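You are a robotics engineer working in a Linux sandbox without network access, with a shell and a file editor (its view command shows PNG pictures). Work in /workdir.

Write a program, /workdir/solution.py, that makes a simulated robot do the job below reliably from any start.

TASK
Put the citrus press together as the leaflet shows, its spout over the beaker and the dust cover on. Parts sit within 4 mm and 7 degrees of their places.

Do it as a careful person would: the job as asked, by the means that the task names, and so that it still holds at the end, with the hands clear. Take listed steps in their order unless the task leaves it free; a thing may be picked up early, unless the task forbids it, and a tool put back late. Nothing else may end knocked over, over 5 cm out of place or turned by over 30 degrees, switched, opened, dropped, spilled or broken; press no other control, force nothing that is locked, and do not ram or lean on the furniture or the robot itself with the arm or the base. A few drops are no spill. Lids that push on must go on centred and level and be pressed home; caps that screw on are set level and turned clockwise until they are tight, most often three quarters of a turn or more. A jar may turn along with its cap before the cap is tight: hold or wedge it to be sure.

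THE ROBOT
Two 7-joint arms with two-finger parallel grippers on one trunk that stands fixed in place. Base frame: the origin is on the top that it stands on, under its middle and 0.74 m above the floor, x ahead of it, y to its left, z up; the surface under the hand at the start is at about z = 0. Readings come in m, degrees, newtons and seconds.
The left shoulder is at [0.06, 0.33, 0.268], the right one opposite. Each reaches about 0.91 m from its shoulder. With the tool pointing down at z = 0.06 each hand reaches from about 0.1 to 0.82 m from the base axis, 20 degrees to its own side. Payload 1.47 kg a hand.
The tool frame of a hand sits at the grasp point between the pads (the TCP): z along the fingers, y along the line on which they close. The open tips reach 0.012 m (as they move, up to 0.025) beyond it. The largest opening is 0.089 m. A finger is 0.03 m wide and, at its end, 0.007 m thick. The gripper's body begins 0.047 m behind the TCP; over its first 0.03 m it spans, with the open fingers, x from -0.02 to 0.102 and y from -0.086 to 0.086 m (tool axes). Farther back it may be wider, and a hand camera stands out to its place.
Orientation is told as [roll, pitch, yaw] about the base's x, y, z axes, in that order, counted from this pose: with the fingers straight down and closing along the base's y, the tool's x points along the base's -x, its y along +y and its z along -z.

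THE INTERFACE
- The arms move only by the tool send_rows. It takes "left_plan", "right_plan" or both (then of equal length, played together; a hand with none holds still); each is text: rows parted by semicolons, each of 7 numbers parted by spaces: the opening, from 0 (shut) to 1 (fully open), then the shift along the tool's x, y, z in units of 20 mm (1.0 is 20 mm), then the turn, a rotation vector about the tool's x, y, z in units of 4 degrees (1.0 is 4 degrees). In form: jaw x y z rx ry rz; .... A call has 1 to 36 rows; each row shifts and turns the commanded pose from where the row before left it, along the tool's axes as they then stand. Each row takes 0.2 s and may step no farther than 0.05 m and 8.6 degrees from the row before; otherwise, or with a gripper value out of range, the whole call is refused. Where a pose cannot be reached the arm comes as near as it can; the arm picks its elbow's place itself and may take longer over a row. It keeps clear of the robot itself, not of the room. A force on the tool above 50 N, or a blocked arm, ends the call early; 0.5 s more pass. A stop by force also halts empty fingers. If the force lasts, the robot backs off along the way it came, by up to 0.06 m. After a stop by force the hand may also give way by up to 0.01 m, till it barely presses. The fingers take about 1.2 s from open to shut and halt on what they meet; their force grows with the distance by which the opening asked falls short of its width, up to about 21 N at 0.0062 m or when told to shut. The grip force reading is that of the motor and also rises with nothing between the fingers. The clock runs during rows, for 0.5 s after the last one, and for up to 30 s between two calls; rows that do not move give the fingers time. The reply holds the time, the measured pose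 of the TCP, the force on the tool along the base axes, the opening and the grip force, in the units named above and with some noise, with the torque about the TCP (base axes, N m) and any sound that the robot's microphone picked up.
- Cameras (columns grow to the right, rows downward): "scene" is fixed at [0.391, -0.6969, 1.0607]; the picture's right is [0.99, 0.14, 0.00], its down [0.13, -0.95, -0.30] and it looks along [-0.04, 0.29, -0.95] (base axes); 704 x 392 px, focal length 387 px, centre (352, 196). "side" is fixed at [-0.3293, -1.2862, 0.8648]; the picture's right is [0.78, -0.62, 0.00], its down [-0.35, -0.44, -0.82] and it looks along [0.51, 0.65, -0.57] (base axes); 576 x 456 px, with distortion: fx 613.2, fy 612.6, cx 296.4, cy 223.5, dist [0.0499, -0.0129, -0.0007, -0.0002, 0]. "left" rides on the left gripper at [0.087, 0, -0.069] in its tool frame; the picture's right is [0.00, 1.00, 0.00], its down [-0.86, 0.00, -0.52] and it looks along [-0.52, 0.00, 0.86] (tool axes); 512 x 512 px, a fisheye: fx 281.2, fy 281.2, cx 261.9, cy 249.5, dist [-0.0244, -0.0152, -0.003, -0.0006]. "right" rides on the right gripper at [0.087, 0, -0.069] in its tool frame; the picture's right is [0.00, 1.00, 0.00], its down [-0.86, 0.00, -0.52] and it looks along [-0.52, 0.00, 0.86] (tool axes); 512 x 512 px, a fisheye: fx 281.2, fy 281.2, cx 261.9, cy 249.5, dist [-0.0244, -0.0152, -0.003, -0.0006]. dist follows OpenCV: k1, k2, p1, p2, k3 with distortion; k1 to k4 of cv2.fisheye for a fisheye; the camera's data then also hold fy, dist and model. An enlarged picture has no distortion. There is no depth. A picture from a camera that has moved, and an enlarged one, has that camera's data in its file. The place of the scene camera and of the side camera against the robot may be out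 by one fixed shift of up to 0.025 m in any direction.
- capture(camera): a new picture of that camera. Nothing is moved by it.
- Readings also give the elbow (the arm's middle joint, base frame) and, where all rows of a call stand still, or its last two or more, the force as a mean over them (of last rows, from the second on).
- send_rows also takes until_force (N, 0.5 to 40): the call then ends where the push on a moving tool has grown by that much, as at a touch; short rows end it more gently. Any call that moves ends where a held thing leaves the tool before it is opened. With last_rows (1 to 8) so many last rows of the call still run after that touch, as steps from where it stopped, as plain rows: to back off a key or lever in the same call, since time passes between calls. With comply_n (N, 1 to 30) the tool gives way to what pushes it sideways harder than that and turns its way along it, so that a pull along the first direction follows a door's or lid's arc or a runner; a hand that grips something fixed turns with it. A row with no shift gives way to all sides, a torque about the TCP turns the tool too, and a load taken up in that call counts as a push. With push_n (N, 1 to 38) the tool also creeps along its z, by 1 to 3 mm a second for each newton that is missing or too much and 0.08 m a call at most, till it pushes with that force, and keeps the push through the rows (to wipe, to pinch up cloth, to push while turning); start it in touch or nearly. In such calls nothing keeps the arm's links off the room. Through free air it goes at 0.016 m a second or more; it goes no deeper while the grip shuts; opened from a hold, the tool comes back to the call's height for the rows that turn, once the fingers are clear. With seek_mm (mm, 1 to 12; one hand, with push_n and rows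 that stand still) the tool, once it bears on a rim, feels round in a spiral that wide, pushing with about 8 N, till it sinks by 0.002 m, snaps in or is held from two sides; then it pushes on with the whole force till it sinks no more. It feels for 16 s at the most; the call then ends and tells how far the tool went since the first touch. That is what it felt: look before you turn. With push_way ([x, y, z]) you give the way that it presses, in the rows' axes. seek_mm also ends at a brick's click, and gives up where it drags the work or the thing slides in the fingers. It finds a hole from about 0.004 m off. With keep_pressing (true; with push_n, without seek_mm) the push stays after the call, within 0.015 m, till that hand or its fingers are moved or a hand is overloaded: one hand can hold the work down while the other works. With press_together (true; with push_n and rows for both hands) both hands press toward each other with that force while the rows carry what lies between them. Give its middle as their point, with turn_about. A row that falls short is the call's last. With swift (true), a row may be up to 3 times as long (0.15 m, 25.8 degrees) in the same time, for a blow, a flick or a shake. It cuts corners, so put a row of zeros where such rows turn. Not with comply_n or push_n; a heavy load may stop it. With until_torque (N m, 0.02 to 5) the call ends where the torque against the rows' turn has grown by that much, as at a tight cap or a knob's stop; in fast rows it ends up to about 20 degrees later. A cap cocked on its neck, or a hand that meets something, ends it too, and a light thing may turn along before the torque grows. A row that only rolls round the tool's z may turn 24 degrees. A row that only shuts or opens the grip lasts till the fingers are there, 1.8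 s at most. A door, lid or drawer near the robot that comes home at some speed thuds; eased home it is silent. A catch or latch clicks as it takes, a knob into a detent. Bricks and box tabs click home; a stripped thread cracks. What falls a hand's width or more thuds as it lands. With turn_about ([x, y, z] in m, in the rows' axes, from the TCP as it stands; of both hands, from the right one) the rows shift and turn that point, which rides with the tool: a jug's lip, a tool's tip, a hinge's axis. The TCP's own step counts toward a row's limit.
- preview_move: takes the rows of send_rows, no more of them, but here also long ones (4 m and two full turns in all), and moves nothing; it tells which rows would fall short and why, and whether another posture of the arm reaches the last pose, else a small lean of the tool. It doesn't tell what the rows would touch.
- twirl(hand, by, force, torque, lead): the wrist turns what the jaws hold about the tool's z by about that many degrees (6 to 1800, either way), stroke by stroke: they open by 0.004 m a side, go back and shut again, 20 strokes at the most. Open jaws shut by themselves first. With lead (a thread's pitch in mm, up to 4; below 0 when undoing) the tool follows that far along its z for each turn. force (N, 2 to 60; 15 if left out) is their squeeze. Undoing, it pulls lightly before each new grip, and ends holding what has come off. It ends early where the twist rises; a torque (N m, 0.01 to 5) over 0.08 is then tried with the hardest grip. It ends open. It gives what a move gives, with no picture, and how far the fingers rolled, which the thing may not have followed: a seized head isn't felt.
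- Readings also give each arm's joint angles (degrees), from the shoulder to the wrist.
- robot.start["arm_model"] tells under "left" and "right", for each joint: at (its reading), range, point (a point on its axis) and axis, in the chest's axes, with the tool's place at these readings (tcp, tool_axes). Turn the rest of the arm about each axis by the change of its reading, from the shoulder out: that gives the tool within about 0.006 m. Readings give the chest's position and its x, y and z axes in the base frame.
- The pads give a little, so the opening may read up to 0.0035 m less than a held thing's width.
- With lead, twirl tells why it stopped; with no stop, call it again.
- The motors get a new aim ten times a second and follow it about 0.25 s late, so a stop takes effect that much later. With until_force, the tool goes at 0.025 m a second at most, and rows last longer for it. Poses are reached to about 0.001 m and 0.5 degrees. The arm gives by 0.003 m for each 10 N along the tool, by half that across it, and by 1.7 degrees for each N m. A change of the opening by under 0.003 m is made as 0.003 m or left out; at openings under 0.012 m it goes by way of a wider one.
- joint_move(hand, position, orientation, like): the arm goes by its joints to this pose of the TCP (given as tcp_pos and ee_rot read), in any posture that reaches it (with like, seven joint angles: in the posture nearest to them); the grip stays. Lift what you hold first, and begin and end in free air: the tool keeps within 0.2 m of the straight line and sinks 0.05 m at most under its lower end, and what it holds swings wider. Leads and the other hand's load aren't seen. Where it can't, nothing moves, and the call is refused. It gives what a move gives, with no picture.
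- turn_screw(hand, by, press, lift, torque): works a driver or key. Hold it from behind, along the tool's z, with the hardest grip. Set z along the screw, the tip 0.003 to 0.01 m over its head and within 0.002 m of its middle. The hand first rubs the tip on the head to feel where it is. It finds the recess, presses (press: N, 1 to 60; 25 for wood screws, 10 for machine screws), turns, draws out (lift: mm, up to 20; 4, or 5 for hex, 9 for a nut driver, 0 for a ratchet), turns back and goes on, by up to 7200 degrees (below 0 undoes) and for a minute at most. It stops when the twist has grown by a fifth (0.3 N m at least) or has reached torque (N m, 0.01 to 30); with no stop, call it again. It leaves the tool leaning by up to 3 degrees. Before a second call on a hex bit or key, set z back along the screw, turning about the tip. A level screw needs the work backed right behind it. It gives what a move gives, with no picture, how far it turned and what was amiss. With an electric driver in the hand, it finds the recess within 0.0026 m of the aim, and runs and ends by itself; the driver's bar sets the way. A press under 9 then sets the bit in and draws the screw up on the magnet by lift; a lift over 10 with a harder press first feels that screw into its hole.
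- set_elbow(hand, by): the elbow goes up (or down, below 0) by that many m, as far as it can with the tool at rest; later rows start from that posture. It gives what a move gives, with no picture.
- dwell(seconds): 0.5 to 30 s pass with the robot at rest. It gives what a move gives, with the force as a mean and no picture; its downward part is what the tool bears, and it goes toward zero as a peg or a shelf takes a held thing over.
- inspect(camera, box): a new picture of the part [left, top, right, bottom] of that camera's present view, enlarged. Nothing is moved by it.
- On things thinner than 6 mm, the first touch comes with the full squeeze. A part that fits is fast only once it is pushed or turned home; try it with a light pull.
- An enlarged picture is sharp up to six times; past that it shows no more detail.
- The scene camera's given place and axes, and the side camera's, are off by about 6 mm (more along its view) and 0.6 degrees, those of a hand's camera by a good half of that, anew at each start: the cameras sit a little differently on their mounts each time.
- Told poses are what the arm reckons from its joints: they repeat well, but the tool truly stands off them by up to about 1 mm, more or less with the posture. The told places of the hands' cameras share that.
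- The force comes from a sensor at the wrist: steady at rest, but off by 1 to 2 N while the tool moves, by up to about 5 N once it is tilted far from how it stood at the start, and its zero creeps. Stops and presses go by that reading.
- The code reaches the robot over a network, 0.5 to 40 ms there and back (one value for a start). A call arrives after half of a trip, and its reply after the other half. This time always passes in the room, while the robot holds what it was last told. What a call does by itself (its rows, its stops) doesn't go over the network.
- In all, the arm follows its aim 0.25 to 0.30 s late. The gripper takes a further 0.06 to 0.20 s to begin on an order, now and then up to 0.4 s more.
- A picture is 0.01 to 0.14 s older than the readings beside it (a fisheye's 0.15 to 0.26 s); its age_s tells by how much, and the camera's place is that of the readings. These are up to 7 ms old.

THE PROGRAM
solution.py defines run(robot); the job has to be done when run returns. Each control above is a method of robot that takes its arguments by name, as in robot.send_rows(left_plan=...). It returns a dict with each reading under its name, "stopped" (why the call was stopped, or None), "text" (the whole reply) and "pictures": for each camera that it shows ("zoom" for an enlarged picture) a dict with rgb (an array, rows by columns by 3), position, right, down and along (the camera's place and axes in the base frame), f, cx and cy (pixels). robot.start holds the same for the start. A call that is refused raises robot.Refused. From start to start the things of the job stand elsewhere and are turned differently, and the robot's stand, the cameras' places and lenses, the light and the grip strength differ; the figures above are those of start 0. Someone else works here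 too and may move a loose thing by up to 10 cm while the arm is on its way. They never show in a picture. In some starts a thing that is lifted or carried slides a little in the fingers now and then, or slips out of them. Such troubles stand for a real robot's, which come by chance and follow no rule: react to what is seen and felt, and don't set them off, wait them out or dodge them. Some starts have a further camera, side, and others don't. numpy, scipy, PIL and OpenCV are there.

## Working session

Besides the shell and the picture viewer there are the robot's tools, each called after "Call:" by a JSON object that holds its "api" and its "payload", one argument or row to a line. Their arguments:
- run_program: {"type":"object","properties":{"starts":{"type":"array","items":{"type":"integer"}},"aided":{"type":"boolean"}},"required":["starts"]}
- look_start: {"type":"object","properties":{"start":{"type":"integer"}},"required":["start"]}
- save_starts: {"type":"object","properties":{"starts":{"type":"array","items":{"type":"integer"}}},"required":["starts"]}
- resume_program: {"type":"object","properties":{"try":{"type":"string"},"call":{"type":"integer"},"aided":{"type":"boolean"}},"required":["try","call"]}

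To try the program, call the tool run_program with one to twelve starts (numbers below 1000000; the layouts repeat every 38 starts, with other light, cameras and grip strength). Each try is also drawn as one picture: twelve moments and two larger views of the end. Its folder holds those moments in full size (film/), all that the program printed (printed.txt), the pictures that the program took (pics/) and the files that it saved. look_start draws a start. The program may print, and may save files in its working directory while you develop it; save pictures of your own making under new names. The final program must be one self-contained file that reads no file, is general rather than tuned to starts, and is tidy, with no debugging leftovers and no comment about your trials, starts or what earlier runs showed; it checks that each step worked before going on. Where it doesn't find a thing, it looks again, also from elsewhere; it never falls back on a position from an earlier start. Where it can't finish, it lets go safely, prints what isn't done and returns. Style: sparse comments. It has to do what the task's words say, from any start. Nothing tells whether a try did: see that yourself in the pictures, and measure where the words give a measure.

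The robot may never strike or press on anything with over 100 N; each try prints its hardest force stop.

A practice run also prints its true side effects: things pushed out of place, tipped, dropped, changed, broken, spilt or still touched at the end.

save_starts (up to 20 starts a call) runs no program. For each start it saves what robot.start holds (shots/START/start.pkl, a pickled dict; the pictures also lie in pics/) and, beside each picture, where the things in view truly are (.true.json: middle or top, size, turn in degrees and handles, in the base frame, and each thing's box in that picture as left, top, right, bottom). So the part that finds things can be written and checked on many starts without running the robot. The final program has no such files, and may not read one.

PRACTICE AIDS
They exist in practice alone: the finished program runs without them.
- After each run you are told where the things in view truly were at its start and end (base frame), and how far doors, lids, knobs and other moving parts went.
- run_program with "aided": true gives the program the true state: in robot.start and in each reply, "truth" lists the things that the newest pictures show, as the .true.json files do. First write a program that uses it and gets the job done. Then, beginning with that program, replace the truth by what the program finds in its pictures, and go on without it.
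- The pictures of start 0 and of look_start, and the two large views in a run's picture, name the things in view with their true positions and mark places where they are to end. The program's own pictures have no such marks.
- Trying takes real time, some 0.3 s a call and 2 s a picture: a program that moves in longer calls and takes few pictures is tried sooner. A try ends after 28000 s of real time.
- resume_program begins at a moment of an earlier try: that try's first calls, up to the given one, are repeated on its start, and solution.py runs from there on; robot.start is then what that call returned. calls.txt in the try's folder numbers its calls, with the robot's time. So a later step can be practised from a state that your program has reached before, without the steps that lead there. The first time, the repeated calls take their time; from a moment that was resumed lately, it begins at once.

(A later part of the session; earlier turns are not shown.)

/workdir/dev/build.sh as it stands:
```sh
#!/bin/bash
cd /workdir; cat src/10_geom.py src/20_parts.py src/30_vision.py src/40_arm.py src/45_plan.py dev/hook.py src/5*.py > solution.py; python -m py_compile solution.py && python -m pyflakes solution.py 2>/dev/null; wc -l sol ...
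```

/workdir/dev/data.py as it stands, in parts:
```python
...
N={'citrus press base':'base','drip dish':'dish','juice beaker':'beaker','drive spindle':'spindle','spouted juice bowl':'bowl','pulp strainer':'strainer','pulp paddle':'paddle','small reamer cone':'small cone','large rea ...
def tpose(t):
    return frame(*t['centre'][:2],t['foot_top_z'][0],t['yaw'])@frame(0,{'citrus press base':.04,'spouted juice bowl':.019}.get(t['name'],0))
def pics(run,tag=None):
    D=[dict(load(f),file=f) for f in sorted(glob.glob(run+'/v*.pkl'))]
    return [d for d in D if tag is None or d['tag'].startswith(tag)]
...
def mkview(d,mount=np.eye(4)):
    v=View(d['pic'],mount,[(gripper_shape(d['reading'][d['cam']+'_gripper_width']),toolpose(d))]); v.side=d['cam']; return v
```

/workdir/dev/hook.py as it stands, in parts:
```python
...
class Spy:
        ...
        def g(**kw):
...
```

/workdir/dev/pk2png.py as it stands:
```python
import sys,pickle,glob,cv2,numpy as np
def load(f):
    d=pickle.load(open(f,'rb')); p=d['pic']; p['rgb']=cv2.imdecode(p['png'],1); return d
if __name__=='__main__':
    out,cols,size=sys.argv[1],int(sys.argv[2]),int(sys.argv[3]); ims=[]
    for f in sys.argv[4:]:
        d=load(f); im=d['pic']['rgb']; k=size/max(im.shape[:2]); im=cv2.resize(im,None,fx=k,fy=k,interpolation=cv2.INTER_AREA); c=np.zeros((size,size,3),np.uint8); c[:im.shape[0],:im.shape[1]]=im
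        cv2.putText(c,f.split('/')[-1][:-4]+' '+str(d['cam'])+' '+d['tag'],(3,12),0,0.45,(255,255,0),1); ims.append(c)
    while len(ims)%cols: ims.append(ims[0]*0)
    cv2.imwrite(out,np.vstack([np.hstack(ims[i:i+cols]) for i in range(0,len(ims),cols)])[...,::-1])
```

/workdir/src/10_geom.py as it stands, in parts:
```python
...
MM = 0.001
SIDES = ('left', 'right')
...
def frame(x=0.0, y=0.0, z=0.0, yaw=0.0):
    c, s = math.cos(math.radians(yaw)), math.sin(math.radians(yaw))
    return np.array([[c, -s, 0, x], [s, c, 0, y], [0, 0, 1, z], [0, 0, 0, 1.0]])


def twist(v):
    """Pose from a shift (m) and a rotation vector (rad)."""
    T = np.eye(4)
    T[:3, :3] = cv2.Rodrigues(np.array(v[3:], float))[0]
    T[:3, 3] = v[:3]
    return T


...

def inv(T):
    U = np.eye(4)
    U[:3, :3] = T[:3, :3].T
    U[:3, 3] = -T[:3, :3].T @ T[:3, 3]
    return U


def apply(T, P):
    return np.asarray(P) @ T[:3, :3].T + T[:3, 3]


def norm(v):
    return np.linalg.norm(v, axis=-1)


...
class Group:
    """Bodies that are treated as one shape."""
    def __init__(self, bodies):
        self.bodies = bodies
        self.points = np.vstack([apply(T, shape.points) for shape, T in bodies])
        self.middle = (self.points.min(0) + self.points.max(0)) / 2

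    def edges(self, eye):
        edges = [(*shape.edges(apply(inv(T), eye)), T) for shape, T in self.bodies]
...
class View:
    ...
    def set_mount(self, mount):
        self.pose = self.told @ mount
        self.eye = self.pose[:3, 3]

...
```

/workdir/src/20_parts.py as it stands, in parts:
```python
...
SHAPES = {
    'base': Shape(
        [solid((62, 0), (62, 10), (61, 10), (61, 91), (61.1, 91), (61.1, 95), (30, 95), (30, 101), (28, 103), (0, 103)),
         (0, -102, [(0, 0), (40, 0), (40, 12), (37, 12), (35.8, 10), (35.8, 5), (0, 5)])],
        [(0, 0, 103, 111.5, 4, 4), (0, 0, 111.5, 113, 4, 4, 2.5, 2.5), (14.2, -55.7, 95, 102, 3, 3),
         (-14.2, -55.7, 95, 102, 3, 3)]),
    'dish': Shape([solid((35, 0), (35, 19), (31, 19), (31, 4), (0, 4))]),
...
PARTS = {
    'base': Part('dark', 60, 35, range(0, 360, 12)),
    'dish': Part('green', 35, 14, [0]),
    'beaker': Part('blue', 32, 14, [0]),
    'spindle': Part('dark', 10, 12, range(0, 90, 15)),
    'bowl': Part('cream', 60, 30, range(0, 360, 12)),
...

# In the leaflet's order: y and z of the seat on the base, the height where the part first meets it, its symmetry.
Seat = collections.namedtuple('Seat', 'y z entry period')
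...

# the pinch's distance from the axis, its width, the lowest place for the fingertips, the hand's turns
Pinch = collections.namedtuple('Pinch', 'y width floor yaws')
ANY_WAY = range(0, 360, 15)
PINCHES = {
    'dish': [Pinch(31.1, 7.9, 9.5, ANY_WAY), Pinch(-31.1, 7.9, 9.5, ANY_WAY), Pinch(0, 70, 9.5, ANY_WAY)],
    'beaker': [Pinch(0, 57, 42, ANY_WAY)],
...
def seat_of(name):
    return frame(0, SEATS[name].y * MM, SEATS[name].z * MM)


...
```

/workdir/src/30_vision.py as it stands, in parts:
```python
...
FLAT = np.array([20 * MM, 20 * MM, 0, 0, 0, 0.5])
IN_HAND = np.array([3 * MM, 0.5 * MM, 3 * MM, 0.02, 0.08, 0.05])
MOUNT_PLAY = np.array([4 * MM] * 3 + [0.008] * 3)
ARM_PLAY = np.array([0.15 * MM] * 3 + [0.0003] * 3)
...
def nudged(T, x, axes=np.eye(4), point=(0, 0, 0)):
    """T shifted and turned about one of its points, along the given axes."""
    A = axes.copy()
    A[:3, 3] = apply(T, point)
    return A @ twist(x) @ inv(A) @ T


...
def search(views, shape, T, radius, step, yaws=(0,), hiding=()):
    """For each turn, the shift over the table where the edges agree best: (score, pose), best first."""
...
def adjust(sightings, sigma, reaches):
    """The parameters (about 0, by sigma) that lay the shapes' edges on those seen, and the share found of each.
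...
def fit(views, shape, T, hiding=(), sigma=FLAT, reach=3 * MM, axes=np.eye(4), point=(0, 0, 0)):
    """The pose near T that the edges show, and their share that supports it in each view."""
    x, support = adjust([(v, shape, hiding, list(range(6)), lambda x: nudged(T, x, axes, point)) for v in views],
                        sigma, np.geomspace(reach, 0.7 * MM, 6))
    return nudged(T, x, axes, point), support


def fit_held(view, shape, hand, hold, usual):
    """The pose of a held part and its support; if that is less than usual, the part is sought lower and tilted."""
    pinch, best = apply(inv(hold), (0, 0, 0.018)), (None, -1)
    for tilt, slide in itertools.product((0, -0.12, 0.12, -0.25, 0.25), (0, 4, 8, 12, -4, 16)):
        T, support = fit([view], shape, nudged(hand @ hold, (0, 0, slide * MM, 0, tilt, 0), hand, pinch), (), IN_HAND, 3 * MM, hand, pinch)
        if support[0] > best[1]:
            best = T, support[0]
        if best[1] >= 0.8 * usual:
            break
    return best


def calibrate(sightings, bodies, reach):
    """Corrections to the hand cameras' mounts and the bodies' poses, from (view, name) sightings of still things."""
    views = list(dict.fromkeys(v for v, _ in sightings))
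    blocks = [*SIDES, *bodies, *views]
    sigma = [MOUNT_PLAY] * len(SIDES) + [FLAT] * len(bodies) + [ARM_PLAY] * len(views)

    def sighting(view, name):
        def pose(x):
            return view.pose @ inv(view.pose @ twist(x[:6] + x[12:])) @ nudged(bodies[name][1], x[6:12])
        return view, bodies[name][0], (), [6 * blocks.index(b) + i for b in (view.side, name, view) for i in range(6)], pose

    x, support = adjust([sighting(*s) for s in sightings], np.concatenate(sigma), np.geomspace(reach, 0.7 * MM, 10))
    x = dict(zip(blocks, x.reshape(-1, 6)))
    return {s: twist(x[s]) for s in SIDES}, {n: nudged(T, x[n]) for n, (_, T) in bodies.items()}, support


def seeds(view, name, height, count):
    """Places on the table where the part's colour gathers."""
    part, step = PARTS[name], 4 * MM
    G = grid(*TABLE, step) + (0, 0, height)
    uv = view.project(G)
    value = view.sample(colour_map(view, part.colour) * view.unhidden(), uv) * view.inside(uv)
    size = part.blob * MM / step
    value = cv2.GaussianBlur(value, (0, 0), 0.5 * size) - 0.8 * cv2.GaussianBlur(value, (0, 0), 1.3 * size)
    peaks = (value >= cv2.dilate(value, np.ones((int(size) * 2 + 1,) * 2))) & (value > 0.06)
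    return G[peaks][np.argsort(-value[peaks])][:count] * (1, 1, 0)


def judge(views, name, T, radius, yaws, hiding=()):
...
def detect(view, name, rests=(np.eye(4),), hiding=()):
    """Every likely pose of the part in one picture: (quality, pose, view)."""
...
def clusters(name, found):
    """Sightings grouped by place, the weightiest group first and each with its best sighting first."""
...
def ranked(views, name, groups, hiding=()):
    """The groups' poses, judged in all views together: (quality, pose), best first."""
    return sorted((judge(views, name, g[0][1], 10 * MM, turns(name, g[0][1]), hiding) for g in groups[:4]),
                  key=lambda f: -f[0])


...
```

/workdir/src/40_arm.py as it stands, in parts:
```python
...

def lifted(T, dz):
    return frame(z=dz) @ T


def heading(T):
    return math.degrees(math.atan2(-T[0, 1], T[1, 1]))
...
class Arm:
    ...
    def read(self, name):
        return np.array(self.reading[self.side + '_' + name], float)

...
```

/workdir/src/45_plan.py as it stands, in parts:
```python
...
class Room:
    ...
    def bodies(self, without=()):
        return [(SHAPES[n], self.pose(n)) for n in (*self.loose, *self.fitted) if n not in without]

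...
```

```bash
cd /workdir; python - <<'E'
p='src/20_parts.py'; s=open(p).read()
s=s.replace("(35.8, 5), (0, 5)","(35.8, 6), (0, 6)").replace("(14.2, -55.7,","(14.1, -55.4,").replace("(-14.2, -55.7,","(-14.1, -55.4,")
a=s.index("# In the leaflet's order"); b=s.index("# the pinch's distance")
s=s[:a]+'''# In the leaflet's order: y and z of the seat on the base, the height where the part first meets it, its symmetry,
# and the part that shows where the seat is.
Seat = collections.namedtuple('Seat', 'y z entry period anchor')
SEATS = {
    'dish': Seat(-102, 6, 12, 15, 'base'),
    'beaker': Seat(-102, 10, 25, 15, 'dish'),
    'spindle': Seat(0, 103, 113, 90, 'base'),
    'bowl': Seat(0, 95, 147, 360, 'spindle'),
    'strainer': Seat(0, 126, 156, 15, 'spindle'),
    'paddle': Seat(0, 134, 156, 180, 'spindle'),
    'small cone': Seat(0, 146, 156, 15, 'spindle'),
    'large cone': Seat(0, 149, 178, 15, 'small cone'),
    'cover': Seat(0, 140, 160, 15, 'large cone'),
}

'''+s[b:]
s=s.replace("[Pinch(31.1, 7.9, 9.5, ANY_WAY), Pinch(-31.1, 7.9, 9.5, ANY_WAY), Pinch(0, 70, 9.5, ANY_WAY)]","[Pinch(31.1, 7.9, 8, ANY_WAY), Pinch(-31.1, 7.9, 8, ANY_WAY), Pinch(0, 70, 8, ANY_WAY)]")
open(p,'w').write(s)

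p='src/30_vision.py'; s=open(p).read()
a=s.index('def fit_held('); b=s.index('def seeds(')
s=s[:a]+'''def fit_held(view, shape, hand, hold, usual):
    """The pose of a held part and its support. The part is sought lower, then tilted, while that is less than usual."""
    pinch, best = apply(inv(hold), (0, 0, 0.018)), (None, -1)
    for tilt, slide in itertools.product((None, 0, -0.12, 0.12, -0.25, 0.25), (0, 3, 6, 9, 12, -3, 16)):
        T = nudged(hand @ hold, (0, 0, slide * MM, 0, tilt or 0, 0), hand, pinch)
        T, support = fit([view], shape, T, (), SLIDING if tilt is None else ROCKING, 2.5 * MM, hand, pinch)
        score = support[0] - 0.03 * (tilt is not None)
        if score > best[1]:
            best = T, score
        if best[1] >= 0.87 * usual:
            break
    return best


def fit_in_depth(view, shape, T):
    """The pose as one picture shows it by itself, the height left free."""
    return max((fit([view], shape, lifted(T, z * MM), (), FLAT + (0, 0, 8 * MM, 0, 0, 0), 4 * MM) for z in (0, -7, 7)),
               key=lambda f: f[1][0])


def align(sightings, bodies):
    """Rough corrections to the mounts that make the (view, name, pose) sightings of each body agree."""
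    def residuals(x):
        mounts, places = x[:12].reshape(2, 6), dict(zip(bodies, x[12:].reshape(-1, 2)))
        errors = [(mounts / MOUNT_PLAY).ravel()]
        for view, name, T in sightings:
            shape, rest = bodies[name]
            p = apply(T, shape.middle)
            moved = view.pose @ twist(mounts[SIDES.index(view.side)]) @ inv(view.pose)
            e, ray = apply(moved, p) - apply(rest, shape.middle) - (*places[name], 0), p - view.eye
            errors.append((e - (1 - shape.radius / norm(ray)) * ray * (e @ ray) / (ray @ ray)) / MM)
        return np.concatenate(errors)

    x = least_squares(residuals, np.zeros(12 + 2 * len(bodies)), loss='soft_l1', x_scale=MM).x
    return x[:12].reshape(2, 6), x[12:].reshape(-1, 2)


def calibrate(sightings, bodies):
    """Mend the views' mounts by (view, name, pose) sightings of still bodies; gives their poses and the support."""
    views = list(dict.fromkeys(v for v, _, _ in sightings))
    mounts, places = align(sightings, bodies)
    poses = {name: frame(*place) @ bodies[name][1] for name, place in zip(bodies, places)}
    blocks = [*SIDES, *bodies, *views]
    sigma = np.concatenate([MOUNT_PLAY] * len(SIDES) + [FLAT] * len(bodies) + [ARM_PLAY] * len(views))

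    def sighting(view, name):
        def pose(x):
            return view.pose @ inv(view.pose @ twist(x[:6] + x[12:])) @ nudged(poses[name], x[6:12])
        return view, bodies[name][0], (), [6 * blocks.index(b) + i for b in (view.side, name, view) for i in range(6)], pose

    for reach in (4 * MM, 2.5 * MM, 0):
        for view in views:
            view.set_mount(view.mount @ twist(mounts[SIDES.index(view.side)]))
        if reach:
            x, support = adjust([sighting(v, n) for v, n, _ in sightings], sigma, np.geomspace(reach, 0.7 * MM, 7))
            mounts = x = x.reshape(-1, 6)
            poses = {name: nudged(T, x[blocks.index(name)]) for name, T in poses.items()}
    return poses, support


'''+s[b:]
s=s.replace("IN_HAND = np.array([3 * MM, 0.5 * MM, 3 * MM, 0.02, 0.08, 0.05])\n","""STEADY = np.array([2 * MM, 2 * MM, 0, 0, 0, 0.002])
FREE = np.array([4 * MM] * 3 + [0.1] * 3)
SLIDING = np.array([3 * MM, 0.5 * MM, 3 * MM, 0, 0, 0])
ROCKING = np.array([3 * MM, 0.5 * MM, 3 * MM, 0.01, 0.08, 0.02])
""")
open(p,'w').write(s)

p='src/10_geom.py'; s=open(p).read()
s=s.replace("        self.pose = self.told @ mount\n","        self.mount, self.pose = mount, self.told @ mount\n")
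s=s.replace("""        self.middle = (self.points.min(0) + self.points.max(0)) / 2

""","""        self.middle, self.radius = np.array([0, 0, self.points[:, 2].max()]), bodies[0][0].radius

""")
s=s.replace('''def inv(T):''','''def lifted(T, dz):
    return frame(z=dz) @ T


def inv(T):''')
open(p,'w').write(s)
p='src/40_arm.py'; s=open(p).read()
s=s.replace('''def lifted(T, dz):
    return frame(z=dz) @ T


''','')
open(p,'w').write(s)
E
cat > dev/t_cal.py <<'E'
exec(open('dev/data.py').read())
def show(T): return '(%.1f %.1f %.1f|%.2f %.2f %.2f)'%(*(T[:3,3]/MM),*Rotation.from_matrix(T[:3,:3]).as_rotvec(degrees=True))
for run in sys.argv[1:]:
  D=pics(run,'survey')[:6]; tr={N[n]:tpose(t) for n,t in D[-1]['truth'].items() if n in N}; V=[mkview(d) for d in D]; t0=time.time()
  G={name:clusters(name,[f for v in V for f in detect(v,name)]) for name in PARTS}; t1=time.time()
  sure={n:g[0] for n,g in G.items() if g and len(g[0])>1}
  P,s=calibrate([(f[2],n,fit_in_depth(f[2],SHAPES[n],f[1])[0]) for n,g in sure.items() for f in g],{n:(SHAPES[n],g[0][1]) for n,g in sure.items()})
  M={v.side:v.mount for v in V if not np.allclose(v.mount,np.eye(4))}
  for v in V: v.set_mount(M[v.side])
  t2=time.time(); out=[]
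  for name in PARTS:
      R=ranked(V,name,G[name])+[(0,np.eye(4))]*2; w,T=R[0]
      e=norm(T[:2,3]-tr[name][:2,3])*1000
      out.append('%s %.2f/%.2f e%.1f'%(name[:5],w,R[1][0],e))
  print(run,'%.0f+%.0f+%.0fs'%(t1-t0,t2-t1,time.time()-t2),' | '.join(out))
  for side in SIDES:
    print('   survey',side,show(M[side]))
    D=[d for d in pics(run,'calib') if d['cam']==side][:5]
    if not D: continue
    tr={N[n]:tpose(t) for n,t in D[-1]['truth'].items() if n in N}; B=tr['base']
    G=Group([(SHAPES['base'],np.eye(4))]+[(SHAPES[n],inv(B)@tr[n]) for n in SEATS if norm((inv(B)@tr[n])[:3,3]-seat_of(n)[:3,3])<0.01])
    for M0 in (M[side],np.eye(4)):
      V=[mkview(d,M0) for d in D]; B=frame(0.002,-0.002)@tr['base']@frame(yaw=2); t0=time.time()
      F=[fit_in_depth(v,G,search([v],G,B,14*MM,2*MM,(-3,0,3))[0][1]) for v in V]
      p,s=calibrate([(v,'base',f[0]) for v,f in zip(V,F)],{'base':(G,B)})
      print('   dance ',side,show(V[0].mount),np.ravel([f[1] for f in F]).round(2),s.round(2),show(inv(tr['base'])@p['base']),'%.1fs'%(time.time()-t0))
E
python dev/t_cal.py runs/012_start6 runs/012_start4
```

```text
runs/012_start6 16+5+6s base 0.38/0.00 e0.8 | dish 0.45/0.01 e0.9 | beake 0.33/0.09 e1.9 | spind 0.35/0.19 e0.9 | bowl 0.37/0.03 e1.4 | strai 0.29/0.05 e0.9 | paddl 0.29/0.00 e0.9 | small 0.35/0.16 e0.2 | large 0.42/0.41 e1.5 | cover 0.31/0.01 e0.5
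   survey left (-1.0 3.1 6.1|0.31 0.17 -0.19)
   dance  left (-1.6 0.2 5.7|-0.09 0.35 -0.21) [0.73 0.7  0.72 0.71 0.76] [0.73 0.67 0.72 0.7  0.75] (0.6 0.4 0.0|0.00 0.00 0.22) 3.2s
   dance  left (-1.6 0.2 5.7|-0.09 0.35 -0.21) [0.74 0.69 0.71 0.71 0.76] [0.73 0.68 0.72 0.7  0.75] (0.6 0.4 0.0|0.00 0.00 0.24) 3.1s
   survey right (7.5 -1.8 3.4|0.34 0.15 -0.08)
   dance  right (5.3 -3.2 4.2|0.26 0.38 -0.33) [0.85 0.85 0.78 0.62 0.73] [0.85 0.85 0.78 0.76 0.81] (-0.5 -0.8 0.0|0.00 0.00 0.42) 1.7s
   dance  right (5.3 -3.2 4.2|0.26 0.38 -0.31) [0.85 0.84 0.77 0.65 0.79] [0.85 0.85 0.78 0.76 0.81] (-0.5 -0.8 0.0|0.00 0.00 0.40) 1.9s
runs/012_start4 17+5+5s base 0.38/0.00 e2.9 | dish 0.43/0.06 e1.8 | beake 0.37/0.16 e3.3 | spind 0.39/0.24 e2.0 | bowl 0.49/0.00 e3.1 | strai 0.38/0.04 e3.1 | paddl 0.37/0.06 e2.4 | small 0.33/0.16 e2.9 | large 0.35/0.14 e3.4 | cover 0.35/0.00 e3.2
   survey left (-3.4 2.9 9.4|-0.24 0.08 -0.42)
   dance  left (-1.0 1.6 10.3|-0.33 -0.22 -0.15) [0.78 0.72 0.78 0.74 0.82] [0.78 0.73 0.78 0.73 0.81] (-0.8 -0.1 0.0|0.00 0.00 -0.41) 1.8s
   dance  left (-1.2 1.6 10.5|-0.31 -0.21 0.07) [0.79 0.72 0.8  0.73 0.79] [0.6  0.54 0.7  0.61 0.65] (-0.8 -0.1 0.0|0.00 0.00 0.53) 1.8s
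   survey right (-2.4 -0.2 -4.1|0.13 0.06 -0.51)
   dance  right (-3.9 0.3 -1.6|-0.03 0.20 -0.43) [0.73 0.72 0.76 0.69 0.69] [0.58 0.57 0.63 0.51 0.54] (0.1 -0.0 0.0|0.00 0.00 2.16) 2.1s
   dance  right (-3.9 0.3 -1.6|-0.03 0.20 -0.41) [0.73 0.72 0.76 0.69 0.71] [0.58 0.57 0.63 0.51 0.54] (0.1 -0.0 0.0|0.00 0.00 2.18) 2.1s
```

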